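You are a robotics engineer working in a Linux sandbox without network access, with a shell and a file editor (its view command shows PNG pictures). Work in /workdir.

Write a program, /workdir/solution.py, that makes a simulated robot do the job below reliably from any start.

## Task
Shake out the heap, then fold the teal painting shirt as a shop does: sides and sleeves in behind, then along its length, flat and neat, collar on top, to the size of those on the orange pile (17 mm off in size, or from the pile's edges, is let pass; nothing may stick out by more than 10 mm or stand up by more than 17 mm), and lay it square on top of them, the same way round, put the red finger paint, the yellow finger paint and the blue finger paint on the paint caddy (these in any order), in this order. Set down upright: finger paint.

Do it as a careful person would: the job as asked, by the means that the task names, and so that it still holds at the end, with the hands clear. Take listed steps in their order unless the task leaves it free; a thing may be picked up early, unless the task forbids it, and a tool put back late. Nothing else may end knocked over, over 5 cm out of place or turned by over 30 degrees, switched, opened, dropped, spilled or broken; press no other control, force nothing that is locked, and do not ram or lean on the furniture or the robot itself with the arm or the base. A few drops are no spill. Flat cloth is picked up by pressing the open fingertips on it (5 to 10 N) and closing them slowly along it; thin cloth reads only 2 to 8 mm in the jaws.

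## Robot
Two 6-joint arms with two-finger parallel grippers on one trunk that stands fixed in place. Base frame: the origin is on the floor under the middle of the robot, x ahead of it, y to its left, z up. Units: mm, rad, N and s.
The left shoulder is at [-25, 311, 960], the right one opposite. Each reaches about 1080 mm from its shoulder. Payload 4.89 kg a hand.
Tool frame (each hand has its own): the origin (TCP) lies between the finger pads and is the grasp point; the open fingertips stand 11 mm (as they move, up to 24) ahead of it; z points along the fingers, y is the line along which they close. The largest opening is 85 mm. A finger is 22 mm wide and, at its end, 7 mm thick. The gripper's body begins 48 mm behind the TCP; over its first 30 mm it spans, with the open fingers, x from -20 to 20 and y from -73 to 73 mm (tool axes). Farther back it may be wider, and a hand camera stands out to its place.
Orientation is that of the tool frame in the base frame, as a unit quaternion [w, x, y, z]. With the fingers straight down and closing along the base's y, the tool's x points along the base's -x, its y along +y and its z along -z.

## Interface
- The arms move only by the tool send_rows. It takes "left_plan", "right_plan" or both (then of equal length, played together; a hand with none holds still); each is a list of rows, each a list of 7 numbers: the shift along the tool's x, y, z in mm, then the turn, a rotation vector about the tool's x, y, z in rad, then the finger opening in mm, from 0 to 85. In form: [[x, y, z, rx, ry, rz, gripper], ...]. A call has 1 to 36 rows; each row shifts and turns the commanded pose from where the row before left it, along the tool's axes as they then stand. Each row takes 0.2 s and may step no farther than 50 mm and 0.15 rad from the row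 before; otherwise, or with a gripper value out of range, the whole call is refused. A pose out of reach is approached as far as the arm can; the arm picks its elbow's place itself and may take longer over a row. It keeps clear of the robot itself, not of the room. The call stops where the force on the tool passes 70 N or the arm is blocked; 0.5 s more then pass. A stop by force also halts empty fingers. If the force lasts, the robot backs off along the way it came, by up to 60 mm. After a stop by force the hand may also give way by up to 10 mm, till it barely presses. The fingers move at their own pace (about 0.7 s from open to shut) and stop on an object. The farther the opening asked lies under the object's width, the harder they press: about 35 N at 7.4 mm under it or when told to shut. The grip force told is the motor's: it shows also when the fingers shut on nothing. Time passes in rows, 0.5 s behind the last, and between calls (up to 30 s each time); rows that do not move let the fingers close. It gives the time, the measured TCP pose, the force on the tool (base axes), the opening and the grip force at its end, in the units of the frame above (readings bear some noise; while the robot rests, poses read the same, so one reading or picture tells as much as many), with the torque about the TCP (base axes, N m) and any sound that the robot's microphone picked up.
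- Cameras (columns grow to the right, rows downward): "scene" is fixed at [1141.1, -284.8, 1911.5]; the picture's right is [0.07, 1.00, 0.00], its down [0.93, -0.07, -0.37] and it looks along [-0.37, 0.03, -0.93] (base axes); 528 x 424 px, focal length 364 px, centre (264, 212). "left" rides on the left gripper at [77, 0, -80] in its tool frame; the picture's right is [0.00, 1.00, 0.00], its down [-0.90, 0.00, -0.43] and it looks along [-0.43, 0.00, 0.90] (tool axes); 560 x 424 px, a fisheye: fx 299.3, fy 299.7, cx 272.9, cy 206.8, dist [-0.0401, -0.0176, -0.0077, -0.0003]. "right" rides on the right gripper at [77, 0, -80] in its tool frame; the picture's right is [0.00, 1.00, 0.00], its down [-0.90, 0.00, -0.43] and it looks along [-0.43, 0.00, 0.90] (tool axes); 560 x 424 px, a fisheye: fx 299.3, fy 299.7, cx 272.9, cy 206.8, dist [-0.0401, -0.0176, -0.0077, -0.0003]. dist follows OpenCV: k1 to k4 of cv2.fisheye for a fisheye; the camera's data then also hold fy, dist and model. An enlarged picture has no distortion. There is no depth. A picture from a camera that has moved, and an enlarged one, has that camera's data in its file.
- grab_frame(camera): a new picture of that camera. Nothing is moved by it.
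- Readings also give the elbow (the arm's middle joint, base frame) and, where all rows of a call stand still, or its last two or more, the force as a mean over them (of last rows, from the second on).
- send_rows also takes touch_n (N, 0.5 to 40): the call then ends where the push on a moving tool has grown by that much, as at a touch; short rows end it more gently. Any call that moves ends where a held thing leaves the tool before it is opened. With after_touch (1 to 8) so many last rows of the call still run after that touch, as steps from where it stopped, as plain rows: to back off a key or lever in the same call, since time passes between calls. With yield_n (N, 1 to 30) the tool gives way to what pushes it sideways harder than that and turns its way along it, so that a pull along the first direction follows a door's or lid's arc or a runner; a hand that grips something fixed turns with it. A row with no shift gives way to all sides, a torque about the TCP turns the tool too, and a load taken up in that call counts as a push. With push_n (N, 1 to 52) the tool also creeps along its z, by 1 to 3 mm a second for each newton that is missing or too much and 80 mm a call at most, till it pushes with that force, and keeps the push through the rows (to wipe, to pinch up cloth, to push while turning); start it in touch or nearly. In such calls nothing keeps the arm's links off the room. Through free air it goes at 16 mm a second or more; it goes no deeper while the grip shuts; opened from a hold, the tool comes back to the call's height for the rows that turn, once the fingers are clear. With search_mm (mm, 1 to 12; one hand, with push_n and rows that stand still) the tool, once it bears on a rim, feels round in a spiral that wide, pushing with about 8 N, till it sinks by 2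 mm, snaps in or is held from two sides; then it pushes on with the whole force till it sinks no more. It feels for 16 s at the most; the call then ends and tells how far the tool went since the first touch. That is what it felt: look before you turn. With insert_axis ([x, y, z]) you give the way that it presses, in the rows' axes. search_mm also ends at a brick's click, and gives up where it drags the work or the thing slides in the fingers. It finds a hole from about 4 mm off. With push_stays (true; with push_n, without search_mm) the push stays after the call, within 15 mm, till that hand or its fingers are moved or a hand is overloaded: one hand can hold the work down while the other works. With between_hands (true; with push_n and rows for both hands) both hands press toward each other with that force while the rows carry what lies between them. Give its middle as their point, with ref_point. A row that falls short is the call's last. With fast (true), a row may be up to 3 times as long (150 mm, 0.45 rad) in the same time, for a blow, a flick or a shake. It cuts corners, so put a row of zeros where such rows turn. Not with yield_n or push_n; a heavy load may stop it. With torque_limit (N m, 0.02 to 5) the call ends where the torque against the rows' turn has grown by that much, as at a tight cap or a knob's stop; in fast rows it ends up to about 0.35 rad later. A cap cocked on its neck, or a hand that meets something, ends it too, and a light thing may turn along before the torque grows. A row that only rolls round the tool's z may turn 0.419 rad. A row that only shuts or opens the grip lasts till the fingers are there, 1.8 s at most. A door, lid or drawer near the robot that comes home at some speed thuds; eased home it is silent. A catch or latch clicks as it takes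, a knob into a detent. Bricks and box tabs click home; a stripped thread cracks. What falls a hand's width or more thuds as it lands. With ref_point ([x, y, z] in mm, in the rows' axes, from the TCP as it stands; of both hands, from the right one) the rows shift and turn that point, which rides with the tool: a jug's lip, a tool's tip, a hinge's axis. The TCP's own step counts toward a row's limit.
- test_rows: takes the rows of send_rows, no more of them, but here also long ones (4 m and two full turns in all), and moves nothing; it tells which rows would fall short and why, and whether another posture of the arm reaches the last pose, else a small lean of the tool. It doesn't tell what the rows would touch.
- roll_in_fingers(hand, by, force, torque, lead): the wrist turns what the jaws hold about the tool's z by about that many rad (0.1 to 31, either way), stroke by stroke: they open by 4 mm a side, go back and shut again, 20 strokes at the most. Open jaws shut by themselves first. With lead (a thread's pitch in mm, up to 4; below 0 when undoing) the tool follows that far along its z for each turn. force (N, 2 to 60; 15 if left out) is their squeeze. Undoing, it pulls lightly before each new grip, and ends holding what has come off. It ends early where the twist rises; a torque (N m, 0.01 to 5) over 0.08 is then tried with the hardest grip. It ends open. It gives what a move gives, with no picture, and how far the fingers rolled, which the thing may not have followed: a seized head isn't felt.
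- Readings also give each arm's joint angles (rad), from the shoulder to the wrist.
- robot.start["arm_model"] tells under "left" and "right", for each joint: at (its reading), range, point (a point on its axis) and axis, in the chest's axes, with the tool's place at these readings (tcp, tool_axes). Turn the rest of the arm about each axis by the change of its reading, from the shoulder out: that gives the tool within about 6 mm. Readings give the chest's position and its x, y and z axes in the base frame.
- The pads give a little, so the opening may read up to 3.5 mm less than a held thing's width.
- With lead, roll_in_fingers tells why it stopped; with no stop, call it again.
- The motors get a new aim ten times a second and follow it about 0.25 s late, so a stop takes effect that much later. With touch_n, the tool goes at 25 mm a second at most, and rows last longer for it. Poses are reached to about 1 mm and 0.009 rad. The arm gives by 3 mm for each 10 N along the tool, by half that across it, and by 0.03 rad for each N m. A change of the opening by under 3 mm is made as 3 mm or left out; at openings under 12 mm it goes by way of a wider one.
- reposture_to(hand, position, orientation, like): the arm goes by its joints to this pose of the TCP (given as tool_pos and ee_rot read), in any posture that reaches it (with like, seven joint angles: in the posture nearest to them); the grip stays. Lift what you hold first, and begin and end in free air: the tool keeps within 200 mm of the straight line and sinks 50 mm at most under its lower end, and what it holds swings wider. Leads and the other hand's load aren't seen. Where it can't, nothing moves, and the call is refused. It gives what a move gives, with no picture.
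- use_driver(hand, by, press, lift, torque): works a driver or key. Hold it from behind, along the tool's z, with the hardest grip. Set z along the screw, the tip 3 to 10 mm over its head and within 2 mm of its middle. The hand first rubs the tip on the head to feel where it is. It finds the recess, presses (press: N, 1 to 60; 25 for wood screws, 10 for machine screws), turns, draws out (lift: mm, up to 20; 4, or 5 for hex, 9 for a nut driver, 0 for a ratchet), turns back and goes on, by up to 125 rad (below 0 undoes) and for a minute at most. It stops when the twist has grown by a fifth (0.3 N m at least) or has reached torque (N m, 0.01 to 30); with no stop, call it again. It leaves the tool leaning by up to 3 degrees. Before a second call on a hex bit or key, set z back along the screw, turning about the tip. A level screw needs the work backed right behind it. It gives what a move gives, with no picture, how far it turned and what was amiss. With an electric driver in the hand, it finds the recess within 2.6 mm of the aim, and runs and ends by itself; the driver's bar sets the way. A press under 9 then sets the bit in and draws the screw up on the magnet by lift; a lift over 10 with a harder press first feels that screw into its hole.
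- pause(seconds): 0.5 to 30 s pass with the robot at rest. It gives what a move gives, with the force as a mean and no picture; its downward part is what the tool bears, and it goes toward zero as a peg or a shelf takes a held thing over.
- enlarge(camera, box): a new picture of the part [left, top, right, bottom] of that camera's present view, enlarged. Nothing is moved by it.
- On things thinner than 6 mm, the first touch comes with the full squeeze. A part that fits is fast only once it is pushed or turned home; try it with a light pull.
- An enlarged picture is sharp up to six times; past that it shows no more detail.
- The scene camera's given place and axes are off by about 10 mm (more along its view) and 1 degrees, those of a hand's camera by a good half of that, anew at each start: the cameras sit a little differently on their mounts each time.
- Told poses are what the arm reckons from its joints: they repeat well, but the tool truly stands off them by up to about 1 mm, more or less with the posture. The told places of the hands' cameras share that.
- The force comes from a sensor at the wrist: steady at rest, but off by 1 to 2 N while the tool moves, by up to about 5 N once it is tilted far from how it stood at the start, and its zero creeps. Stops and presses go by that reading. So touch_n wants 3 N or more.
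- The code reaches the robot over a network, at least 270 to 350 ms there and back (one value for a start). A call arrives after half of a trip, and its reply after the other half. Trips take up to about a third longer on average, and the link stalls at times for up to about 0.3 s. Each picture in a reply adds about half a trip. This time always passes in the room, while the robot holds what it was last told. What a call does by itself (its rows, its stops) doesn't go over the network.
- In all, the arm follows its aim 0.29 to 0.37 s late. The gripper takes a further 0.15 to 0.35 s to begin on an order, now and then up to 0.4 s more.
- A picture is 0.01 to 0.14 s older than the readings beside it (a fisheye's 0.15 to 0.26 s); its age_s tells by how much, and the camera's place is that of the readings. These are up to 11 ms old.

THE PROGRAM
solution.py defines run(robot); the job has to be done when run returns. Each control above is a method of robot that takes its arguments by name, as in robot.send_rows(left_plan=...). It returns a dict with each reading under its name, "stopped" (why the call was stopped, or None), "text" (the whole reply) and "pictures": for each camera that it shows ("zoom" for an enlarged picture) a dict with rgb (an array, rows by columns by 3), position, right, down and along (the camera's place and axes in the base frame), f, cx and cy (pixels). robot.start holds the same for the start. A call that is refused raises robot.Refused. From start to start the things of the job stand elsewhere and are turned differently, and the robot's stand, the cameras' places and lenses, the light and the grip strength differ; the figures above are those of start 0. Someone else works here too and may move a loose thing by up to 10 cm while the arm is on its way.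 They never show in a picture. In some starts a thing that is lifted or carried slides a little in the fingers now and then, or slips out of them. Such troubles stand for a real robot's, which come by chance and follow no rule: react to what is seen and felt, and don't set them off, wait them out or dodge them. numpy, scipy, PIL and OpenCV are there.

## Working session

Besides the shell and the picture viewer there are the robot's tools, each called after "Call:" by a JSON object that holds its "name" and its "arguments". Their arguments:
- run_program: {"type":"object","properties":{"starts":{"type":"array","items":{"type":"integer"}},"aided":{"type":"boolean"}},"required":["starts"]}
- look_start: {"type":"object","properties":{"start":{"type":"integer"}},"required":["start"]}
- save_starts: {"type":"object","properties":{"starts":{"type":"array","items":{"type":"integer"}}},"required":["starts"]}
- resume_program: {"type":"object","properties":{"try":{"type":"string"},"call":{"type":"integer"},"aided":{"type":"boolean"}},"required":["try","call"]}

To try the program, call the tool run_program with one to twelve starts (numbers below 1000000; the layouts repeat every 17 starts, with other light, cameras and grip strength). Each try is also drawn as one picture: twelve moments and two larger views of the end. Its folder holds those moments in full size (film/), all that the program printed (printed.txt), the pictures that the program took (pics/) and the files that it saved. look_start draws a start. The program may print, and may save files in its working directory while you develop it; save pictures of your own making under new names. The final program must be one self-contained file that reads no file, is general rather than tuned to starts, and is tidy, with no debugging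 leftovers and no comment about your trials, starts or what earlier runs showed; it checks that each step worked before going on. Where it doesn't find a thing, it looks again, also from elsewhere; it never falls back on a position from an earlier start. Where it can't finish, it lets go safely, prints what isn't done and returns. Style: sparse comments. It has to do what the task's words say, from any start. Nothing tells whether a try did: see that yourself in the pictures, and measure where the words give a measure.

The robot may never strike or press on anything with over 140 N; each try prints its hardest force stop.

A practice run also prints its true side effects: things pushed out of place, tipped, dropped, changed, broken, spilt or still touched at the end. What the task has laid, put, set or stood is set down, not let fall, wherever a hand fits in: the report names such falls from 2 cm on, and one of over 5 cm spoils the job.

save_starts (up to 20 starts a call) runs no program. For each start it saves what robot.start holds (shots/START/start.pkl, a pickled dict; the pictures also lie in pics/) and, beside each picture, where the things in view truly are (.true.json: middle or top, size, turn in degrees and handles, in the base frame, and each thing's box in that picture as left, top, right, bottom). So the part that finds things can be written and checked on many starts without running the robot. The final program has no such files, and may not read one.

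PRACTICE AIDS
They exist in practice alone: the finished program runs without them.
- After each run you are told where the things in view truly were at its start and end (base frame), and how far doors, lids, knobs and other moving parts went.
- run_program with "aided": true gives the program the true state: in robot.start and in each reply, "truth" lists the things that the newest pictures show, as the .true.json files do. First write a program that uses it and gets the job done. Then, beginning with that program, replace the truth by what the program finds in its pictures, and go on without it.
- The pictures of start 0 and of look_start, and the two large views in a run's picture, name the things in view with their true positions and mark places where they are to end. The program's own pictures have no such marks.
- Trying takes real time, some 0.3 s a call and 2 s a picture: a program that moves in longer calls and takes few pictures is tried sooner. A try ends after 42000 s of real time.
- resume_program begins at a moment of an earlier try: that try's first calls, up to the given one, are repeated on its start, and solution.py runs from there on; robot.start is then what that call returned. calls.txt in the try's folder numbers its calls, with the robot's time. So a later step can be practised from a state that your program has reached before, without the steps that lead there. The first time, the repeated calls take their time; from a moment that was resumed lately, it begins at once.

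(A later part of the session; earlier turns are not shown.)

Call:
{"name": "run_program", "arguments": {"starts": [153,154,155,156,158,159,160,161,162,164,166,169], "aided": true}}

```text
start 153: the program ran to its end; ended at 328 s after 125 calls; force stops 0; side effects: none; picture: runs/026_start153/film.png
truly, at the start (base frame, mm): teal painting shirt middle [737.0, 237.0, 772.0], its own corners (two of the hem, then the upper outer ends) [[652.0, 223.0, 742.0], [729.0, 241.0, 741.0], [783.0, 137.0, 741.0], [681.0, 311.0, 741.0]], the middle of its top edge [826.0, 207.0, 742.0], 21% lying open; finger paint middle [767.0, -667.0, 772.0], turned -73.0 degrees; paint caddy middle [957.0, -681.0, 761.0], turned 20.0 degrees; finger paint middle [787.0, -749.0, 772.0], turned -73.0 degrees; finger paint middle [666.0, -760.0, 769.0], turned -111.0 degrees
truly, at the end (base frame, mm): teal painting shirt middle [884.0, -30.0, 797.0], its own corners (two of the hem, then the upper outer ends) [[968.0, 37.0, 808.0], [964.0, -101.0, 797.0], [931.0, 2.0, 797.0], [926.0, -60.0, 804.0]], the middle of its top edge [983.0, -23.0, 786.0], 27% lying open; finger paint middle [978.0, -644.0, 777.0], turned -58.0 degrees; paint caddy middle [957.0, -681.0, 761.0], turned 20.0 degrees; finger paint middle [936.0, -718.0, 777.0], turned -144.0 degrees; finger paint middle [999.0, -695.0, 777.0], turned -95.0 degrees; paint board middle [817.0, -695.0, 743.0], turned -73.0 degrees; folded painting shirt middle [888.0, -36.0, 771.0], turned -91.0 degrees

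start 154: the program ran to its end; ended at 206 s after 77 calls; force stops 0; side effects: none; picture: runs/026_start154/film.png
truly, at the start (base frame, mm): teal painting shirt middle [866.0, 495.0, 772.0], its own corners (two of the hem, then the upper outer ends) [[781.0, 479.0, 742.0], [858.0, 499.0, 741.0], [914.0, 396.0, 741.0], [809.0, 568.0, 741.0]], the middle of its top edge [956.0, 467.0, 742.0], 20% lying open; finger paint middle [833.0, -443.0, 772.0], turned -97.0 degrees; paint caddy middle [1002.0, -512.0, 761.0], turned -17.0 degrees; finger paint middle [825.0, -535.0, 772.0], turned -80.0 degrees; finger paint middle [757.0, -474.0, 772.0], turned -97.0 degrees; folded painting shirt middle [926.0, 199.0, 771.0], turned -89.0 degrees; paint board middle [868.0, -489.0, 743.0], turned -97.0 degrees; folded painting shirt middle [937.0, 191.0, 750.0], turned -92.0 degrees
truly, at the end (base frame, mm): teal painting shirt middle [920.0, 199.0, 799.0], its own corners (two of the hem, then the upper outer ends) [[999.0, 264.0, 805.0], [1004.0, 171.0, 791.0], [961.0, 204.0, 797.0], [974.0, 177.0, 804.0]], the middle of its top edge [1020.0, 199.0, 783.0], 27% lying open; finger paint middle [833.0, -443.0, 772.0], turned -97.0 degrees; paint caddy middle [1002.0, -512.0, 761.0], turned -17.0 degrees; finger paint middle [825.0, -535.0, 772.0], turned -80.0 degrees; finger paint middle [757.0, -474.0, 772.0], turned -97.0 degrees; folded painting shirt middle [925.0, 199.0, 771.0], turned -89.0 degrees; folded painting shirt middle [936.0, 191.0, 750.0], turned -92.0 degrees; paint board middle [868.0, -489.0, 743.0], turned -97.0 degrees

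start 155: the program ran to its end; ended at 207 s after 77 calls; force stops 0; side effects: none; picture: runs/026_start155/film.png
truly, at the start (base frame, mm): teal painting shirt middle [747.0, 443.0, 772.0], its own corners (two of the hem, then the upper outer ends) [[660.0, 436.0, 742.0], [739.0, 448.0, 741.0], [785.0, 340.0, 741.0], [697.0, 522.0, 741.0]], the middle of its top edge [833.0, 407.0, 742.0], 21% lying open; finger paint middle [770.0, -502.0, 772.0], turned -99.0 degrees; paint caddy middle [947.0, -587.0, 761.0], turned -26.0 degrees; finger paint middle [768.0, -584.0, 772.0], turned 72.0 degrees; finger paint middle [692.0, -531.0, 772.0], turned -99.0 degrees; paint board middle [803.0, -550.0, 743.0], turned -99.0 degrees
truly, at the end (base frame, mm): teal painting shirt middle [902.0, 173.0, 795.0], its own corners (two of the hem, then the upper outer ends) [[978.0, 245.0, 808.0], [994.0, 135.0, 797.0], [952.0, 171.0, 797.0], [971.0, 163.0, 803.0]], the middle of its top edge [1001.0, 171.0, 787.0], 30% lying open; finger paint middle [770.0, -502.0, 772.0], turned -99.0 degrees; paint caddy middle [947.0, -587.0, 761.0], turned -26.0 degrees; finger paint middle [768.0, -584.0, 772.0], turned 72.0 degrees; finger paint middle [692.0, -531.0, 772.0], turned -99.0 degrees; folded painting shirt middle [907.0, 173.0, 771.0], turned -84.0 degrees; folded painting shirt middle [921.0, 169.0, 750.0], turned -87.0 degrees; paint board middle [803.0, -550.0, 743.0], turned -99.0 degrees

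start 156: the program ran to its end; ended at 161 s after 60 calls; force stops 0; side effects: none; picture: runs/026_start156/film.png
truly, at the start (base frame, mm): teal painting shirt middle [861.0, 192.0, 772.0], its own corners (two of the hem, then the upper outer ends) [[777.0, 173.0, 742.0], [853.0, 195.0, 741.0], [914.0, 95.0, 741.0], [801.0, 263.0, 741.0]], the middle of its top edge [952.0, 168.0, 742.0], 20% lying open; finger paint middle [779.0, -731.0, 772.0], turned -67.0 degrees; paint caddy middle [933.0, -715.0, 761.0], turned 94.0 degrees; finger paint middle [807.0, -811.0, 772.0], turned -67.0 degrees; finger paint middle [726.0, -816.0, 772.0], turned 31.0 degrees
truly, at the end (base frame, mm): teal painting shirt middle [738.0, -420.0, 753.0], its own corners (two of the hem, then the upper outer ends) [[691.0, -579.0, 744.0], [761.0, -618.0, 742.0], [674.0, -303.0, 741.0], [757.0, -314.0, 757.0]], the middle of its top edge [760.0, -254.0, 758.0], 42% lying open; finger paint middle [779.0, -731.0, 772.0], turned -67.0 degrees; paint caddy middle [933.0, -715.0, 761.0], turned 94.0 degrees; finger paint middle [807.0, -811.0, 772.0], turned -67.0 degrees; finger paint middle [726.0, -816.0, 772.0], turned 31.0 degrees; paint board middle [833.0, -754.0, 743.0], turned -67.0 degrees; folded painting shirt middle [901.0, -95.0, 771.0], turned -97.0 degrees; folded painting shirt middle [910.0, -111.0, 750.0], turned -100.0 degrees

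start 158: the program ran to its end; ended at 256 s after 97 calls; force stops 0; side effects: none; picture: runs/026_start158/film.png
truly, at the start (base frame, mm): teal painting shirt middle [789.0, 138.0, 772.0], its own corners (two of the hem, then the upper outer ends) [[702.0, 131.0, 742.0], [781.0, 143.0, 741.0], [828.0, 35.0, 741.0], [738.0, 217.0, 741.0]], the middle of its top edge [876.0, 103.0, 742.0], 21% lying open; finger paint middle [776.0, -796.0, 772.0], turned -80.0 degrees; paint caddy middle [929.0, -868.0, 761.0], turned -69.0 degrees; finger paint middle [773.0, -866.0, 772.0], turned -163.0 degrees; finger paint middle [595.0, -793.0, 759.0], turned 88.0 degrees; folded painting shirt middle [837.0, -130.0, 771.0], turned -61.0 degrees
truly, at the end (base frame, mm): teal painting shirt middle [830.0, -122.0, 794.0], its own corners (two of the hem, then the upper outer ends) [[894.0, -58.0, 796.0], [940.0, -169.0, 790.0], [877.0, -73.0, 804.0], [879.0, -49.0, 807.0]], the middle of its top edge [913.0, -54.0, 788.0], 31% lying open; finger paint middle [776.0, -796.0, 772.0], turned -80.0 degrees; paint caddy middle [930.0, -868.0, 762.0], turned -69.0 degrees; finger paint middle [773.0, -866.0, 772.0], turned -163.0 degrees; finger paint middle [972.0, -891.0, 775.0], turned -82.0 degrees; paint board middle [796.0, -838.0, 743.0], turned -97.0 degrees; folded painting shirt middle [833.0, -131.0, 771.0], turned -61.0 degrees; folded painting shirt middle [847.0, -136.0, 750.0], turned -64.0 degrees

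start 159: the program ran to its end; ended at 207 s after 75 calls; force stops 0; side effects: none; picture: runs/026_start159/film.png
truly, at the start (base frame, mm): teal painting shirt middle [748.0, 143.0, 772.0], its own corners (two of the hem, then the upper outer ends) [[663.0, 130.0, 742.0], [740.0, 147.0, 741.0], [793.0, 42.0, 741.0], [694.0, 218.0, 741.0]], the middle of its top edge [837.0, 112.0, 742.0], 20% lying open; finger paint middle [736.0, -816.0, 772.0], turned -80.0 degrees; paint caddy middle [917.0, -851.0, 761.0], turned 50.0 degrees; finger paint middle [746.0, -899.0, 772.0], turned -80.0 degrees; finger paint middle [643.0, -857.0, 772.0], turned -31.0 degrees; folded painting shirt middle [897.0, -111.0, 771.0], turned -79.0 degrees
truly, at the end (base frame, mm): teal painting shirt middle [892.0, -101.0, 796.0], its own corners (two of the hem, then the upper outer ends) [[954.0, -8.0, 805.0], [979.0, -163.0, 790.0], [932.0, -70.0, 802.0], [964.0, -95.0, 802.0]], the middle of its top edge [990.0, -66.0, 783.0], 29% lying open; finger paint middle [736.0, -816.0, 772.0], turned -80.0 degrees; paint caddy middle [917.0, -851.0, 761.0], turned 50.0 degrees; finger paint middle [746.0, -899.0, 772.0], turned -80.0 degrees; finger paint middle [643.0, -857.0, 772.0], turned -31.0 degrees; folded painting shirt middle [892.0, -111.0, 771.0], turned -80.0 degrees; folded painting shirt middle [907.0, -110.0, 750.0], turned -83.0 degrees; paint board middle [783.0, -850.0, 743.0], turned -80.0 degrees

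start 160: the program ran to its end; ended at 198 s after 77 calls; force stops 0; side effects: none; picture: runs/026_start160/film.png
truly, at the start (base frame, mm): teal painting shirt middle [791.0, 491.0, 772.0], its own corners (two of the hem, then the upper outer ends) [[707.0, 469.0, 742.0], [783.0, 494.0, 741.0], [847.0, 396.0, 741.0], [728.0, 560.0, 741.0]], the middle of its top edge [883.0, 470.0, 742.0], 20% lying open; finger paint middle [820.0, -420.0, 772.0], turned 118.0 degrees; paint caddy middle [992.0, -460.0, 761.0], turned -66.0 degrees; finger paint middle [828.0, -525.0, 772.0], turned 102.0 degrees; finger paint middle [718.0, -490.0, 772.0], turned 100.0 degrees; paint board middle [861.0, -464.0, 743.0], turned -75.0 degrees
truly, at the end (base frame, mm): teal painting shirt middle [895.0, 202.0, 799.0], its own corners (two of the hem, then the upper outer ends) [[928.0, 310.0, 798.0], [973.0, 194.0, 789.0], [936.0, 246.0, 793.0], [955.0, 190.0, 801.0]], the middle of its top edge [1003.0, 217.0, 783.0], 27% lying open; finger paint middle [820.0, -420.0, 772.0], turned 118.0 degrees; paint caddy middle [992.0, -460.0, 761.0], turned -66.0 degrees; finger paint middle [828.0, -525.0, 772.0], turned 102.0 degrees; finger paint middle [718.0, -490.0, 772.0], turned 100.0 degrees; folded painting shirt middle [901.0, 203.0, 771.0], turned -76.0 degrees; folded painting shirt middle [914.0, 205.0, 750.0], turned -79.0 degrees; paint board middle [861.0, -464.0, 743.0], turned -75.0 degrees

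start 161: the program ran to its end; ended at 206 s after 75 calls; force stops 0; side effects: none; picture: runs/026_start161/film.png
truly, at the start (base frame, mm): teal painting shirt middle [802.0, 238.0, 772.0], its own corners (two of the hem, then the upper outer ends) [[716.0, 232.0, 742.0], [794.0, 243.0, 741.0], [839.0, 135.0, 741.0], [753.0, 318.0, 741.0]], the middle of its top edge [888.0, 201.0, 742.0], 21% lying open; finger paint middle [736.0, -733.0, 772.0], turned -7.0 degrees; paint caddy middle [873.0, -754.0, 761.0], turned -126.0 degrees; finger paint middle [725.0, -792.0, 772.0], turned -92.0 degrees; finger paint middle [649.0, -728.0, 772.0], turned 156.0 degrees
truly, at the end (base frame, mm): teal painting shirt middle [870.0, -7.0, 795.0], its own corners (two of the hem, then the upper outer ends) [[987.0, 73.0, 790.0], [958.0, -81.0, 791.0], [918.0, 2.0, 795.0], [903.0, -58.0, 803.0]], the middle of its top edge [971.0, -10.0, 791.0], 28% lying open; finger paint middle [736.0, -733.0, 772.0], turned -7.0 degrees; paint caddy middle [873.0, -754.0, 761.0], turned -126.0 degrees; finger paint middle [725.0, -792.0, 772.0], turned -92.0 degrees; finger paint middle [649.0, -728.0, 772.0], turned 156.0 degrees; folded painting shirt middle [869.0, -14.0, 771.0], turned -102.0 degrees; folded painting shirt middle [877.0, -27.0, 750.0], turned -104.0 degrees; paint board middle [771.0, -752.0, 743.0], turned -92.0 degrees

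start 162: the program ran to its end; ended at 200 s after 75 calls; force stops 0; side effects: none; picture: runs/026_start162/film.png
truly, at the start (base frame, mm): teal painting shirt middle [815.0, 247.0, 772.0], its own corners (two of the hem, then the upper outer ends) [[731.0, 228.0, 742.0], [807.0, 250.0, 741.0], [868.0, 149.0, 741.0], [755.0, 318.0, 741.0]], the middle of its top edge [906.0, 222.0, 742.0], 20% lying open; finger paint middle [768.0, -658.0, 772.0], turned -9.0 degrees; paint caddy middle [871.0, -707.0, 761.0], turned -87.0 degrees; finger paint middle [748.0, -755.0, 772.0], turned -87.0 degrees; finger paint middle [679.0, -714.0, 772.0], turned -87.0 degrees
truly, at the end (base frame, mm): teal painting shirt middle [912.0, -19.0, 796.0], its own corners (two of the hem, then the upper outer ends) [[1026.0, 36.0, 796.0], [964.0, -144.0, 790.0], [950.0, -54.0, 795.0], [946.0, -59.0, 800.0]], the middle of its top edge [1013.0, -38.0, 786.0], 30% lying open; finger paint middle [768.0, -658.0, 772.0], turned -9.0 degrees; paint caddy middle [871.0, -707.0, 761.0], turned -87.0 degrees; finger paint middle [748.0, -755.0, 772.0], turned -87.0 degrees; finger paint middle [679.0, -714.0, 772.0], turned -87.0 degrees; folded painting shirt middle [911.0, -20.0, 771.0], turned -112.0 degrees; folded painting shirt middle [917.0, -28.0, 750.0], turned -114.0 degrees; paint board middle [791.0, -711.0, 743.0], turned -87.0 degrees

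start 164: the program ran to its end; ended at 340 s after 131 calls; force stops 0; side effects: none; picture: runs/026_start164/film.png
truly, at the start (base frame, mm): teal painting shirt middle [817.0, 239.0, 772.0], its own corners (two of the hem, then the upper outer ends) [[734.0, 215.0, 742.0], [808.0, 242.0, 741.0], [875.0, 145.0, 741.0], [752.0, 306.0, 741.0]], the middle of its top edge [909.0, 220.0, 742.0], 20% lying open; finger paint middle [752.0, -688.0, 772.0], turned -82.0 degrees; paint caddy middle [954.0, -719.0, 761.0], turned -12.0 degrees; finger paint middle [780.0, -766.0, 772.0], turned 47.0 degrees; finger paint middle [606.0, -757.0, 760.0], turned -91.0 degrees; folded painting shirt middle [837.0, -50.0, 771.0], turned -105.0 degrees; folded painting shirt middle [844.0, -62.0, 750.0], turned -107.0 degrees
truly, at the end (base frame, mm): teal painting shirt middle [833.0, -47.0, 797.0], its own corners (two of the hem, then the upper outer ends) [[936.0, 18.0, 817.0], [907.0, -104.0, 800.0], [896.0, -56.0, 795.0], [873.0, -87.0, 809.0]], the middle of its top edge [931.0, -61.0, 791.0], 27% lying open; finger paint middle [922.0, -737.0, 779.0], turned -81.0 degrees; paint caddy middle [954.0, -719.0, 761.0], turned -12.0 degrees; finger paint middle [989.0, -697.0, 774.0], turned 55.0 degrees; finger paint middle [982.0, -747.0, 775.0], turned -9.0 degrees; paint board middle [798.0, -723.0, 743.0], turned -82.0 degrees; folded painting shirt middle [834.0, -50.0, 771.0], turned -105.0 degrees; folded painting shirt middle [841.0, -61.0, 750.0], turned -108.0 degrees

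start 166: the program ran to its end; ended at 200 s after 75 calls; force stops 0; side effects: none; picture: runs/026_start166/film.png
truly, at the start (base frame, mm): teal painting shirt middle [854.0, 490.0, 772.0], its own corners (two of the hem, then the upper outer ends) [[768.0, 479.0, 742.0], [846.0, 494.0, 741.0], [897.0, 388.0, 741.0], [801.0, 566.0, 741.0]], the middle of its top edge [942.0, 457.0, 742.0], 20% lying open; finger paint middle [808.0, -417.0, 772.0], turned -67.0 degrees; paint caddy middle [1007.0, -501.0, 759.0], turned 119.0 degrees; finger paint middle [836.0, -497.0, 772.0], turned -67.0 degrees; finger paint middle [758.0, -482.0, 772.0], turned -67.0 degrees
truly, at the end (base frame, mm): teal painting shirt middle [883.0, 236.0, 795.0], its own corners (two of the hem, then the upper outer ends) [[955.0, 341.0, 790.0], [975.0, 206.0, 790.0], [950.0, 246.0, 794.0], [936.0, 215.0, 797.0]], the middle of its top edge [982.0, 258.0, 783.0], 29% lying open; finger paint middle [808.0, -417.0, 772.0], turned -67.0 degrees; paint caddy middle [1007.0, -501.0, 759.0], turned 119.0 degrees; finger paint middle [836.0, -497.0, 772.0], turned -67.0 degrees; finger paint middle [758.0, -482.0, 772.0], turned -67.0 degrees; folded painting shirt middle [882.0, 232.0, 771.0], turned -85.0 degrees; folded painting shirt middle [896.0, 228.0, 750.0], turned -88.0 degrees; paint board middle [861.0, -441.0, 743.0], turned -67.0 degrees

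start 169: the program ran to its end; ended at 225 s after 88 calls; force stops 0; side effects: none; picture: runs/026_start169/film.png
truly, at the start (base frame, mm): teal painting shirt middle [788.0, 496.0, 772.0], its own corners (two of the hem, then the upper outer ends) [[703.0, 483.0, 742.0], [780.0, 500.0, 741.0], [833.0, 395.0, 741.0], [733.0, 571.0, 741.0]], the middle of its top edge [877.0, 465.0, 742.0], 20% lying open; finger paint middle [869.0, -434.0, 772.0], turned -81.0 degrees; paint caddy middle [958.0, -512.0, 761.0], turned -107.0 degrees; finger paint middle [826.0, -516.0, 772.0], turned -107.0 degrees; finger paint middle [751.0, -435.0, 772.0], turned -127.0 degrees; paint board middle [881.0, -489.0, 743.0], turned -107.0 degrees
truly, at the end (base frame, mm): teal painting shirt middle [926.0, 215.0, 798.0], its own corners (two of the hem, then the upper outer ends) [[1023.0, 239.0, 795.0], [994.0, 159.0, 789.0], [966.0, 229.0, 793.0], [968.0, 172.0, 799.0]], the middle of its top edge [1017.0, 179.0, 783.0], 25% lying open; finger paint middle [869.0, -434.0, 772.0], turned -81.0 degrees; paint caddy middle [958.0, -512.0, 761.0], turned -107.0 degrees; finger paint middle [826.0, -516.0, 772.0], turned -107.0 degrees; finger paint middle [751.0, -435.0, 772.0], turned -127.0 degrees; folded painting shirt middle [946.0, 218.0, 771.0], turned -106.0 degrees; folded painting shirt middle [953.0, 207.0, 750.0], turned -108.0 degrees; paint board middle [881.0, -489.0, 743.0], turned -107.0 degrees
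```

```bash
cd /workdir; ls; ls src dev; wc -l src/*; tail -30 runs/026_start156/log.txt | cut -c1-250; echo ------; tail -30 runs/026_start158/log.txt | cut -c1-250
```

```text
dev
old
pics
runs
shots
solution.py
src
start0
dev:
all.py
arms.py
d.sh
dbg.py
dry.py
dryr.py
e1.py
e10.py
e11.py
e12.py
e13.py
e14.py
e15.py
e2.py
e3.py
e4.py
e5.py
e6.py
e7.py
e8.py
e9.py
hm.py
hook.py
kin.py
la.py
lg.sh
lib0.py
mid.py
mk.sh
mont.py
mounts005.pkl
op.py
p1.py
pf.py
pk.py
pk2.py
pv.py
room.py
rs.py
side.py
stages.py
starts.py
sub.py
tcal.py
tcuff.py
top.py
tpile.py
tpot.py
tspots.py
x1.py
x2.py
x3.py
x4.py

src:
a_geom.py
b_cam.py
c_rig.py
d_find.py
d_pots.py
d_table.py
e_hands.py
f_shirt.py
g_paints.py
  138 src/a_geom.py
  172 src/b_cam.py
  132 src/c_rig.py
  160 src/d_find.py
  103 src/d_pots.py
   62 src/d_table.py
  173 src/e_hands.py
  189 src/f_shirt.py
  175 src/g_paints.py
 1304 total
== shake_and_spread
33 send r101 t=68.8 |l[569,-169,1140]F[0,0,0]o2.2|r[570,-580,1139]F[0,1,-1]o3.3 T[582,-585,852][566,-288,788][566,-176,1103][574,-582,1101][538,-378,1003] 0.2 1155
34 grab r7 t=None  T[580,-585,852][565,-288,788][566,-176,1103][574,-582,1100][538,-379,1003] 0.2 1155
35 send r68 t=73.2 |l[568,-170,1140]F[0,0,0]o2.2|r[570,-580,1139]F[0,0,-1]o3.3 T[576,-585,852][567,-288,786][566,-176,1103][575,-582,1101][540,-379,1002] 0.19 1155
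36 grab r6 t=None  T[575,-585,852][565,-288,786][566,-176,1103][575,-582,1101][541,-379,1001] 0.19 1155
37 send r152 t=83.5 |l[862,-145,918]F[0,-1,1]o40.0|r[806,-624,923]F[0,0,0]o40.3 T[750,-591,742][702,-279,749][967,-179,790][948,-574,748][909,-379,746] 0.65 803
38 send r4 t=88.3 |l[540,-82,960]F[0,0,0]o40.0|r[570,-691,959]F[0,0,0]o40.3
== turn_over
  spots ('left', [720, -291, 744], 'az', -82, 'tilt', 20) ('right', [762, -573, 744], 'az', -262, 'tilt', 0)
40 send r2 t=91.7 |l[720,-294,804]F[1,-1,1]o31.8|r[762,-572,801]F[0,0,0]o32.6
41 send r25 t=94.1 |l[720,-294,767]F[1,-1,7]o32.6|r[762,-572,765]F[-1,1,9]o32.9 T[749,-591,741][702,-276,742][967,-179,790][948,-574,748][909,-379,746] 0.65 803
42 send r26 t=95.5 |l[720,-294,767]F[1,0,9]o32.9|r[762,-572,765]F[-2,0,9]o32.9
43 send r159 t=101.5 |l[722,-294,768]F[2,-1,10]o3.7|r[764,-572,766]F[1,0,10]o5.9 T[765,-588,742][712,-283,748][967,-180,790][944,-575,745][900,-378,746] 0.63 802
44 send r105 t=106.3 |l[653,-142,1205]F[0,-1,0]o3.7|r[658,-426,1205]F[0,0,0]o3.7 T[657,-441,1181][650,-124,1179][618,-85,861][639,-471,850][664,-271,787] 0.13 1195
45 grab r6 t=None  T[657,-441,1182][650,-124,1179][621,-79,861][635,-462,850][656,-272,787] 0.13 1195
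46 send r177 t=116.6 |l[820,-114,906]F[-1,-1,0]o40.3|r[864,-496,889]F[0,0,0]o40.3 T[958,-437,754][946,-132,789][774,-57,747][772,-484,741][698,-266,742] 0.63 807
47 send r3 t=120.0 |l[540,-82,959]F[0,0,0]o40.3|r[570,-691,959]F[0,0,0]o40.3
== fold_sides
  spots ('left', [719, -358, 744], 'az', -10, 'tilt', 40) ('right', [918, -366, 744], 'az', 0, 'tilt', 0)
49 send r4 t=124.8 |l[711,-357,803]F[-2,0,0]o30.3|r[918,-365,802]F[0,0,0]o30.3
50 send r32 t=127.1 |l[712,-358,767]F[-2,1,7]o30.7|r[918,-365,766]F[-2,0,8]o30.7 T[959,-437,754][946,-132,789][774,-57,747][772,-484,741][698,-266,742] 0.63 807
51 send r29 t=128.4 |l[712,-358,767]F[-2,1,8]o30.7|r[918,-365,766]F[-2,0,9]o30.7
52 send r153 t=134.4 |l[712,-357,767]F[-1,2,8]o4.1|r[918,-365,766]F[0,0,10]o5.9 T[960,-428,756][946,-148,791][775,-61,749][773,-485,741][693,-279,742] 0.62 808
53 send r113 t=139.6 |l[586,-224,1129]F[1,0,0]o1.5|r[590,-526,1130]F[1,0,-1]o3.7 T[554,-561,1059][580,-556,856][631,-290,785][543,-283,964][558,-245,1000] 0.19 1120
54 send r44 t=143.2 stopped in row 14 (right hand): the force on the tool changed by as mu|r[589,-565,1129]F[0,3,0]o3.7 T[548,-604,1061][599,-595,857][635,-325,794][547,-318,977][565,-258,999] 0.2 1119
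55 grab r5 t=None  T[550,-603,1060][599,-597,857][635,-327,794][547,-318,977][565,-258,999] 0.2 1119
56 send r133 t=152.4 |l[642,-228,766]F[-3,1,1]o13.7|r[644,-562,766]F[0,0,-1]o14.1 T[691,-579,744][761,-618,742][674,-303,741][757,-314,757][760,-254,758] 0.42 781
57 send r11 t=159.4 |l[539,-84,959]F[0,0,0]o13.7|r[571,-692,960]F[0,0,0]o14.1
== fold_onto_pile
TROUBLE the shirt is out of reach
------
65 send r71 t=168.6 |l[634,-464,765]F[1,-1,4]o5.2|r[748,-474,769]F[-1,0,12]o7.3 T[667,-623,741][727,-650,741][654,-338,741][745,-376,751][695,-277,742] 0.45 770
66 send r229 t=176.1 |l[901,-17,1035]F[2,-2,-2]o4.7|r[951,-125,1034]F[-2,4,0]o5.2 T[915,-38,833][965,-135,830][923,-49,856][919,-26,857][942,-25,827] 0.13 1035
67 grab r10 t=None  T[915,-38,833][967,-135,831][924,-49,856][920,-26,857][943,-24,827] 0.13 1035
  ahead 108 pitch 0.3
68 send r195 t=185.4 |l[494,-128,958]F[1,0,0]o20.0|r[521,-738,960]F[0,1,-1]o20.0 T[894,-58,796][940,-169,790][877,-73,804][879,-49,807][913,-54,788] 0.31 819
70 send r2 t=188.6 |l[804,-113,946]F[-1,0,-1]o85.3
72 send r2 t=191.5 |l[794,-134,944]F[-1,0,-1]o85.3
74 send r3 t=195.2 |l[815,-92,944]F[0,0,-2]o85.3
76 send r2 t=198.2 |l[493,-128,957]F[0,0,0]o85.3|r[522,-737,960]F[0,1,-1]o20.0
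pots {'red': ([779, -794, 773], 2), 'yellow': ([776, -861, 775], 9), 'blue': ([600, -791, 761], 90)} caddy [933, -864, 776] 110
== pick
78 send r6 t=206.1 |r[575,-790,880]F[-1,2,1]o66.0
80 send r6 t=214.2 |r[570,-790,880]F[-1,4,0]o66.0
82 send r3 t=217.7 |r[570,-792,823]F[-1,4,1]o66.0
83 send r2 t=220.5 |r[569,-792,777]F[-1,4,1]o66.0
84 send r3 t=223.0 |r[569,-792,777]F[-1,4,2]o41.6
85 send r3 t=225.0 |r[569,-792,880]F[-1,4,0]o41.6
  -> pick 0.5 0 10.0
== set_down
86 send r8 t=230.7 |r[957,-878,879]F[0,1,-1]o41.6
== follow_caddy
89 send r3 t=234.2 |r[957,-878,870]F[-1,2,0]o41.6
90 send r6 t=238.2 stopped in row 8 (right hand): the force on the tool changed by as muc|r[958,-878,804]F[0,1,2]o41.6
91 send r2 t=239.8 |r[958,-878,804]F[0,2,1]o52.5
92 send r1 t=241.6 |r[959,-877,880]F[-1,1,0]o52.5
93 send r4 t=246.0 |l[493,-128,958]F[1,0,0]o85.3|r[523,-739,963]F[1,0,0]o52.5
pots {'red': ([779, -794, 773], 2), 'yellow': ([776, -861, 775], 10), 'blue': ([976, -886, 778], 2)} caddy [935, -865, 776] 111
== pick
95 send r6 t=254.0 |r[778,-865,879]F[0,2,0]o66.3
TROUBLE the yellow paint cannot be reached
```

```bash
cd /workdir; cat src/a_geom.py src/b_cam.py src/c_rig.py
```

```text
import cv2
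import numpy as np
from scipy import ndimage
from scipy.optimize import least_squares, minimize
from scipy.signal import find_peaks
from scipy.spatial import cKDTree
from scipy.spatial.transform import Rotation
from scipy.stats import theilslopes

rad = np.radians
UP = np.array([0.0, 0.0, 1.0])
DOWN = np.diag([-1.0, 1.0, -1.0])
HANDS = ("left", "right")
SIDE = {"left": 1, "right": -1}


class Trouble(Exception):
    """A step did not work and cannot be made good."""


# ---------------------------------------------------------------- geometry

def unit(v):
    v = np.asarray(v, float)
    return v / (np.linalg.norm(v) + 1e-12)


def turn(vector):
    return Rotation.from_rotvec(vector).as_matrix()


def turn_of(R):
    return Rotation.from_matrix(R).as_rotvec()


def rz(angle):
    return turn([0, 0, angle])


def heading(angle):
    return np.array([np.cos(angle), np.sin(angle), 0.0])


def azimuth(v):
    return np.arctan2(v[1], v[0])


def wrap(angle):
    return (angle + np.pi) % (2 * np.pi) - np.pi


def at(p, z):
    return np.array([p[0], p[1], z], float)


def ease(u):
    return u * u * (3 - 2 * u)


def blend(R0, R1, u):
    return R0 @ turn(u * turn_of(R0.T @ R1))


def aim(az, tilt=0.0, roll=0.0):
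    """Fingers leaning from straight down toward az; with no roll they close across az."""
    return rz(az) @ turn([0, -tilt, 0]) @ DOWN @ rz(roll)


def frame(along, closing):
    z = unit(along)
    y = unit(closing - z * np.dot(closing, z))
    return np.column_stack([np.cross(y, z), y, z])


def outward(hand, p):
    """Azimuth of the arm's plane when its wrist is over p."""
    w = np.asarray(p[:2], float) - [60, 420 * SIDE[hand]]
    return azimuth(w) + SIDE[hand] * np.arcsin(min(1.0, 134 / np.linalg.norm(w)))


def joints(hand, p, R):
    """Joint angles for a tool pose, and the reach in mm that is then left."""
    M = np.diag([1.0, SIDE[hand], 1.0])
    z, x = M @ R[:, 2], M @ R[:, 0]
    w = M @ np.asarray(p, float) - 242 * z - [60, 420, 960]
    q1 = -azimuth(w) - np.arcsin(min(1.0, 134 / np.hypot(w[0], w[1])))
    d, n = heading(-q1), heading(-q1 - np.pi / 2)
    q5 = np.arccos(np.clip(z @ n, -0.9999, 0.9999))
    u = z - np.cos(q5) * n
    phi = np.arctan2(-u @ d, -u[2])
    axis = np.cos(phi) * d - np.sin(phi) * UP
    w = w - 100 * axis
    length = np.hypot(w @ d, w[2])
    q3 = np.arccos(np.clip((length ** 2 - 425 ** 2 - 392 ** 2) / (2 * 425 * 392), -1, 1))
    q2 = np.arctan2(w @ d, w[2]) - np.arctan2(392 * np.sin(q3), 425 + 392 * np.cos(q3))
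    q4 = (q2 + q3 - phi + 1.3) % (2 * np.pi) - 1.3
    q6 = np.arctan2(x @ np.cross(z, axis), -x @ axis)
    return np.array([q1, q2, 0.0, q3, q4, q5, q6]), 817 - length


def spare(hand, p, R):
    """How comfortably a pose is reached, in mm; below zero it is not."""
    q, left = joints(hand, p, R)
    return min(left, 300 * (3.02 - abs(q[6])), 300 * (np.sin(q[5]) - 0.25), 300 * (2.6 - q[3]), 300 * (4.7 - q[4]))


def bones(hand, p, R):
    """Points along the upper arm, and along the rest of the arm."""
    q, mirror = joints(hand, p, R)[0], np.array([1.0, SIDE[hand], 1.0])
    d, n, shoulder = heading(-q[0]), heading(-q[0] - np.pi / 2), np.array([60.0, 420, 960])
    elbow = shoulder + 425 * (np.sin(q[1]) * d + np.cos(q[1]) * UP)
    wrist = elbow + 392 * (np.sin(q[1] + q[3]) * d + np.cos(q[1] + q[3]) * UP)
    chain = [mirror * v for v in (elbow + 11 * n, wrist + 11 * n, wrist + 134 * n)] + [p - 242 * R[:, 2], p - 120 * R[:, 2]]
    return (mirror * np.linspace(shoulder + 138 * n, elbow + 138 * n, 12),
            np.concatenate([np.linspace(a, b, 10) for a, b in zip(chain, chain[1:])]))


def elbow_room(left, right):
    """How far the arms stay from stopping each other, in mm."""
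    return min(np.linalg.norm(a[:, None] - b[None], axis=-1).min() - (135 if i and j else 175)
               for i, a in enumerate(bones("left", *left)) for j, b in enumerate(bones("right", *right)))


def fingertips(opening):
    """How far the fingertips stand ahead of the TCP."""
    return np.sqrt(57 ** 2 - (opening / 2 - 6.3) ** 2) - 33


def touching(P, R, z, opening=20):
    """The TCP that puts the lowest edge of the fingers on P, at height z."""
    return at(P, z) - R @ [-10.7 * np.clip(8 * R[2, 0], -1, 1), 0, fingertips(opening)]


def viewing(target, R, distance, ray=(-0.14, 0.0, 0.99)):
    """The TCP from which the hand's camera has the target along a ray."""
    return target - distance * (R @ ray) - R @ [77, 0, -80]


# ---------------------------------------------------------------- pictures

class Picture:
    """A picture whose camera pose is read through the mount corrections found so far."""

    def __init__(self, data, camera, mounts):
        self.data, self.camera, self.mounts = data, camera, mounts
        self.rgb = np.ascontiguousarray(data["rgb"])
        self.fisheye = data.get("model") == "fisheye"
        self.focal = np.array([data["f"], data.get("fy", data["f"])])
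        self.centre = np.array([data["cx"], data["cy"]]) - 0.5
        axes = np.column_stack([data["right"], data["down"], data["along"]])
        self.axes = Rotation.from_matrix(axes).as_matrix()

    def pose(self):
        fix = self.mounts[self.camera]
        return np.asarray(self.data["position"]) + self.axes @ fix[:3], self.axes @ turn(fix[3:])

    def _bend(self, t):
        return t * (1 + sum(k * t ** (2 * i + 2) for i, k in enumerate(self.data["dist"])))

    def pixels(self, points):
        origin, axes = self.pose()
        c = (np.asarray(points, float) - origin) @ axes
        if self.fisheye:
            r = np.hypot(c[..., 0], c[..., 1]) + 1e-9
            t = np.arctan2(r, c[..., 2])
            scale = np.where(t < 1.15, self._bend(t), 9.0) / r
        else:
            scale = 1 / np.maximum(c[..., 2], 1e-3)
        return self.centre + self.focal * c[..., :2] * scale[..., None]

    def rays(self, pixels):
        v = (np.asarray(pixels, float) - self.centre) / self.focal
        if self.fisheye:
            r = np.linalg.norm(v, axis=-1) + 1e-9
            grid = np.linspace(0, 1.3, 400)
            v = v * (np.tan(np.interp(r, self._bend(grid), grid)) / r)[..., None]
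        d = np.concatenate([v, np.ones_like(v[..., :1])], -1) @ self.pose()[1].T
        return d / np.linalg.norm(d, axis=-1, keepdims=True)

    def on_plane(self, pixels, z):
        origin, d = self.pose()[0], self.rays(pixels)
        return origin + d * ((z - origin[2]) / d[..., 2])[..., None]

    def sample(self, points, image=None):
        uv = self.pixels(points).astype(np.float32)
        return cv2.remap(self.rgb if image is None else image, uv[..., 0], uv[..., 1], cv2.INTER_LINEAR)


class Map:
    """A level grid: rows run along the base's x, columns along its y."""

    def __init__(self, centre, half, z, step=1.0):
        half = np.broadcast_to(half, 2)
        self.origin, self.z, self.step = np.asarray(centre[:2], float) - half, z, step
        self.shape = tuple(int(2 * h / step) for h in half)
        self.points = self.place(np.moveaxis(np.indices(self.shape), 0, -1))

    def place(self, cells):
        xy = self.origin + np.asarray(cells, float) * self.step
        return np.concatenate([xy, np.full_like(xy[..., :1], self.z)], -1)

    def cell(self, points):
        return (np.asarray(points, float)[..., :2] - self.origin) / self.step

    def read(self, image, points):
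        cells = np.moveaxis(self.cell(points), -1, 0)
        return ndimage.map_coordinates(image.astype(np.float32), cells, order=1, mode="nearest")


def hsv(rgb):
    h, s, v = np.moveaxis(cv2.cvtColor(rgb.astype(np.float32) / 255, cv2.COLOR_RGB2HSV), -1, 0)
    return h, s, v


def is_wood(rgb):
    h, s, v = hsv(rgb)
    return (h > 15) & (h < 58) & (s > 0.08) & (s < 0.66) & (v > 0.25)


def disc(radius):
    return cv2.getStructuringElement(cv2.MORPH_ELLIPSE, (2 * int(radius) + 1,) * 2)


def opened(mask, radius):
    return cv2.morphologyEx(mask.astype(np.uint8), cv2.MORPH_OPEN, disc(radius)) > 0


def closed(mask, radius):
    return cv2.morphologyEx(mask.astype(np.uint8), cv2.MORPH_CLOSE, disc(radius)) > 0


def blobs(mask, least=1):
    """The connected parts of a mask, the largest first."""
    labels, count = ndimage.label(mask)
    sizes = np.bincount(labels.ravel(), minlength=count + 1)[1:]
    return [labels == i + 1 for i in np.argsort(-sizes) if sizes[i] >= least]


# ---------------------------------------------------------------- calibration on the table's grain

def grain(picture, grid):
    rgb = picture.sample(grid.points)
    origin = picture.pose()[0]
    steep = np.linalg.norm(grid.points - origin, axis=-1) < 1.75 * (origin[2] - grid.z)
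    good = cv2.erode((is_wood(rgb) & steep).astype(np.uint8), disc(3))
    tone = np.log(rgb[..., 1:].astype(np.float32).sum(-1) + 20)

    def smooth(sigma):
        weight = good.astype(np.float32)
        return cv2.GaussianBlur(tone * weight, (0, 0), sigma) / (cv2.GaussianBlur(weight, (0, 0), sigma) + 1e-4)

    fine = (smooth(0.8) - smooth(3.0)) * good
    # The grain runs mostly one way; weighting the changes along it pins down both directions.
    return fine + 2.5 * cv2.Sobel(cv2.GaussianBlur(fine, (0, 0), 1.0), -1, 1, 0, ksize=1) * good, good


def match_grain(a, b, grid, reach, half=20):
    """Places in a, where they show in b, and how sharply that is known."""
    (ta, ga), (tb, gb) = a, b
    found, pad = [], half + reach
    both = cv2.blur((ga & gb).astype(np.float32), (2 * half, 2 * half))
    for i in range(pad, grid.shape[0] - pad, half + 4):
        for j in range(pad, grid.shape[1] - pad, half + 4):
            if both[i, j] < 0.85:
                continue
            score = cv2.matchTemplate(tb[i - pad:i + pad, j - pad:j + pad],
                                      ta[i - half:i + half, j - half:j + half], cv2.TM_CCOEFF_NORMED)
            r, c = np.unravel_index(np.argmax(score), score.shape)
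            if score[r, c] < 0.6 or not (0 < r < 2 * reach and 0 < c < 2 * reach):
                continue
            s = score[r - 1:r + 2, c - 1:c + 2].astype(float)
            cross = (s[0, 2] + s[2, 0] - s[0, 0] - s[2, 2]) / 4
            curve = np.array([[2 * s[1, 1] - s[0, 1] - s[2, 1], cross], [cross, 2 * s[1, 1] - s[1, 0] - s[1, 2]]])
            if np.linalg.eigvalsh(curve)[0] < 0.01:
                continue
            shift = np.linalg.solve(curve, [(s[2, 1] - s[0, 1]) / 2, (s[1, 2] - s[1, 0]) / 2])
            found.append((grid.place([i, j]), grid.place([i + r - reach, j + c - reach] + shift),
                          np.linalg.cholesky(curve / 0.15).T))
    return found


def calibrate(pictures, mounts, grid):
    """Corrects the mounts so that all pictures agree on the table top; gives the matches per camera."""
    names = list(mounts)
    prior = np.concatenate([[9, 9, 14, .014, .014, .014] if n == "scene" else [4, 4, 5, .008, .008, .008]
                            for n in names])
    for reach, loose in ((22, 3.0), (8, 1.0), (3, 0.6)):
        grains = [grain(p, grid) for p in pictures]
        pairs = []
        for i, a in enumerate(pictures):
            for j, b in enumerate(pictures[:i]):
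                if a.camera == b.camera == "scene":
                    continue
                found = match_grain(grains[i], grains[j], grid, reach)
                if len(found) >= 3:
                    pa, pb, weight = map(np.array, zip(*found))
                    pairs.append((a, a.pixels(pa), b, b.pixels(pb), weight))

        def residuals(x):
            mounts.update(zip(names, (x * prior).reshape(-1, 6)))
            gaps = [np.einsum("nij,nj->ni", w, (a.on_plane(ua, grid.z) - b.on_plane(ub, grid.z))[:, :2]).ravel()
                    for a, ua, b, ub, w in pairs]
            return np.concatenate(gaps + [0.4 * loose * x])

        start = np.concatenate([mounts[n] for n in names]) / prior
        fit = least_squares(residuals, start, loss="cauchy" if reach < 20 else "soft_l1", f_scale=loose, max_nfev=30)
        residuals(fit.x)
    return {n: sum(len(ua) for a, ua, b, _, _ in pairs if n in (a.camera, b.camera)) for n in names}


# ---------------------------------------------------------------- motion

class Path:
    """The rows of one hand, as poses in the base frame."""

    def __init__(self, hand, p, R, grip):
        self.hand, self.start, self.p, self.R, self.grip, self.rows = hand, p, p, R, grip, []

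    def add(self, p, R, grip=None):
        self.p, self.R = np.asarray(p, float), R
        self.grip = self.grip if grip is None else float(grip)
        self.rows.append((self.p, self.R, self.grip))
        return self

    def to(self, p=None, R=None, grip=None, step=45.0, rows=1, smooth=False):
        p0, R0 = self.p, self.R
        p, R = p0 if p is None else np.asarray(p, float), R0 if R is None else R
        roll = 0.0
        if step:
            # A large roll goes the way that the wrist's range allows.
            roll = joints(self.hand, p0, R0)[0][6] - joints(self.hand, p, R)[0][6]
            roll = SIDE[self.hand] * roll if abs(roll) > 2.5 else 0.0
            R = R @ rz(-roll)
            need = max(np.linalg.norm(p - p0) / step, np.linalg.norm(turn_of(R0.T @ R) + roll * UP) / 0.14)
            rows = max(rows, int(np.ceil(need * (1.5 if smooth else 1.0))))
        for u in np.arange(1, rows + 1) / rows:
            u = ease(u) if smooth else u
            self.add(p0 + (p - p0) * u, blend(R0, R, u) @ rz(roll * u), grip)
        return self

    def by(self, shift, **options):
        return self.to(self.p + shift, **options)

    def wait(self, rows):
        for _ in range(rows):
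            self.add(self.p, self.R)
        return self

    def jaws(self, grip, rows=3, shift=(0, 0, 0.2)):
        """Works the fingers evenly; the small shift keeps the rows at their usual pace."""
        p0, g0 = self.p, self.grip
        for u in np.arange(1, rows + 1) / rows:
            self.add(p0 + u * np.asarray(shift), self.R, g0 + (grip - g0) * u)
        return self


def calmed(path, rows):
    """The path averaged over the rows of one swing, which leaves hanging cloth still."""
    places = np.array([path.start] * (rows - 1) + [row[0] for row in path.rows] + [path.p] * (rows - 1))
    path.wait(rows - 1)
    path.rows = [(places[i:i + rows].mean(0), R, grip) for i, (_, R, grip) in enumerate(path.rows)]
    return path


class Rig:
    """The robot, with the poses that it was last told and the cameras' corrections."""

    def __init__(self, robot):
        self.robot, self.reading = robot, robot.start
        self.mounts = {name: np.zeros(6) for name in ("scene",) + HANDS}
        self.told = {hand: self.measured(hand) for hand in HANDS}
        self.grip = {hand: min(85.0, self.opening(hand)) for hand in HANDS}

    def measured(self, hand):
        w, x, y, z = self.reading[hand + "_ee_rot"]
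        return np.array(self.reading[hand + "_tool_pos"], float), Rotation.from_quat([x, y, z, w]).as_matrix()

    def opening(self, hand):
        return self.reading[hand + "_opening"]

    def force(self, hand):
        return np.array(self.reading[hand + "_force"], float)

    def call(self, name, **arguments):
        reply = getattr(self.robot, name)(**arguments)
        if "left_tool_pos" in reply:
            self.reading = reply
        return reply

    def path(self, hand):
        return Path(hand, *self.told[hand], self.grip[hand])

    def paths(self):
        return [self.path(hand) for hand in HANDS]

    def go(self, *paths, **options):
        if not self.play(*paths, **options):
            raise Trouble("an arm was stopped")

    def play(self, *paths, **options):
        """Runs the paths together; tells whether they ran to their end."""
        count = max(len(path.rows) for path in paths)
        limit = 3 if options.get("fast") else 1
        wanted, paths = paths, [self.path(path.hand) for path in paths]
        for rows in zip(*(path.wait(count - len(path.rows)).rows for path in wanted)):
            parts = max(max(np.linalg.norm(p - path.p) / 49, np.linalg.norm(turn_of(path.R.T @ R)) / 0.147)
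                        for path, (p, R, _) in zip(paths, rows))
            for path, row in zip(paths, rows):
                path.to(*row, rows=max(1, int(np.ceil(parts / limit))), step=None)
        for first in range(0, len(paths[0].rows), 36):
            plans = {}
            for path in paths:
                p, R = self.told[path.hand]
                plans[path.hand + "_plan"] = plan = []
                for q, S, grip in path.rows[first:first + 36]:
                    plan.append([float(v) for v in (*(R.T @ (q - p)), *turn_of(R.T @ S), grip)])
                    p, R = q, S
            stopped = self.call("send_rows", **plans, **options)["stopped"]
            whole = not stopped
            for path in paths:
                p, R, self.grip[path.hand] = path.rows[first:first + 36][-1]
                now = self.measured(path.hand)
                give = 0.45 * np.linalg.norm(self.force(path.hand))
                miss = max(np.linalg.norm(now[0] - p), 200 * np.linalg.norm(turn_of(now[1].T @ R))) - give
                self.told[path.hand] = now if stopped or miss > 3 else (p, R)
                whole = whole and miss < 15
            if not whole:
                return False
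        return True

    def picture(self, camera):
        return Picture(self.call("grab_frame", camera=camera)["pictures"][camera], camera, self.mounts)

    def close_up(self, overview, points):
        """An enlarged scene picture that takes in the points."""
        uv = overview.pixels(points)
        size = overview.rgb.shape[1::-1]
        low, high = np.clip(uv.min(0), 0, size), np.clip(uv.max(0), 0, size)
        reply = self.call("enlarge", camera="scene", box=[int(v) for v in (*low, *high)])
        return Picture(reply["pictures"]["zoom"], "scene", self.mounts)
```

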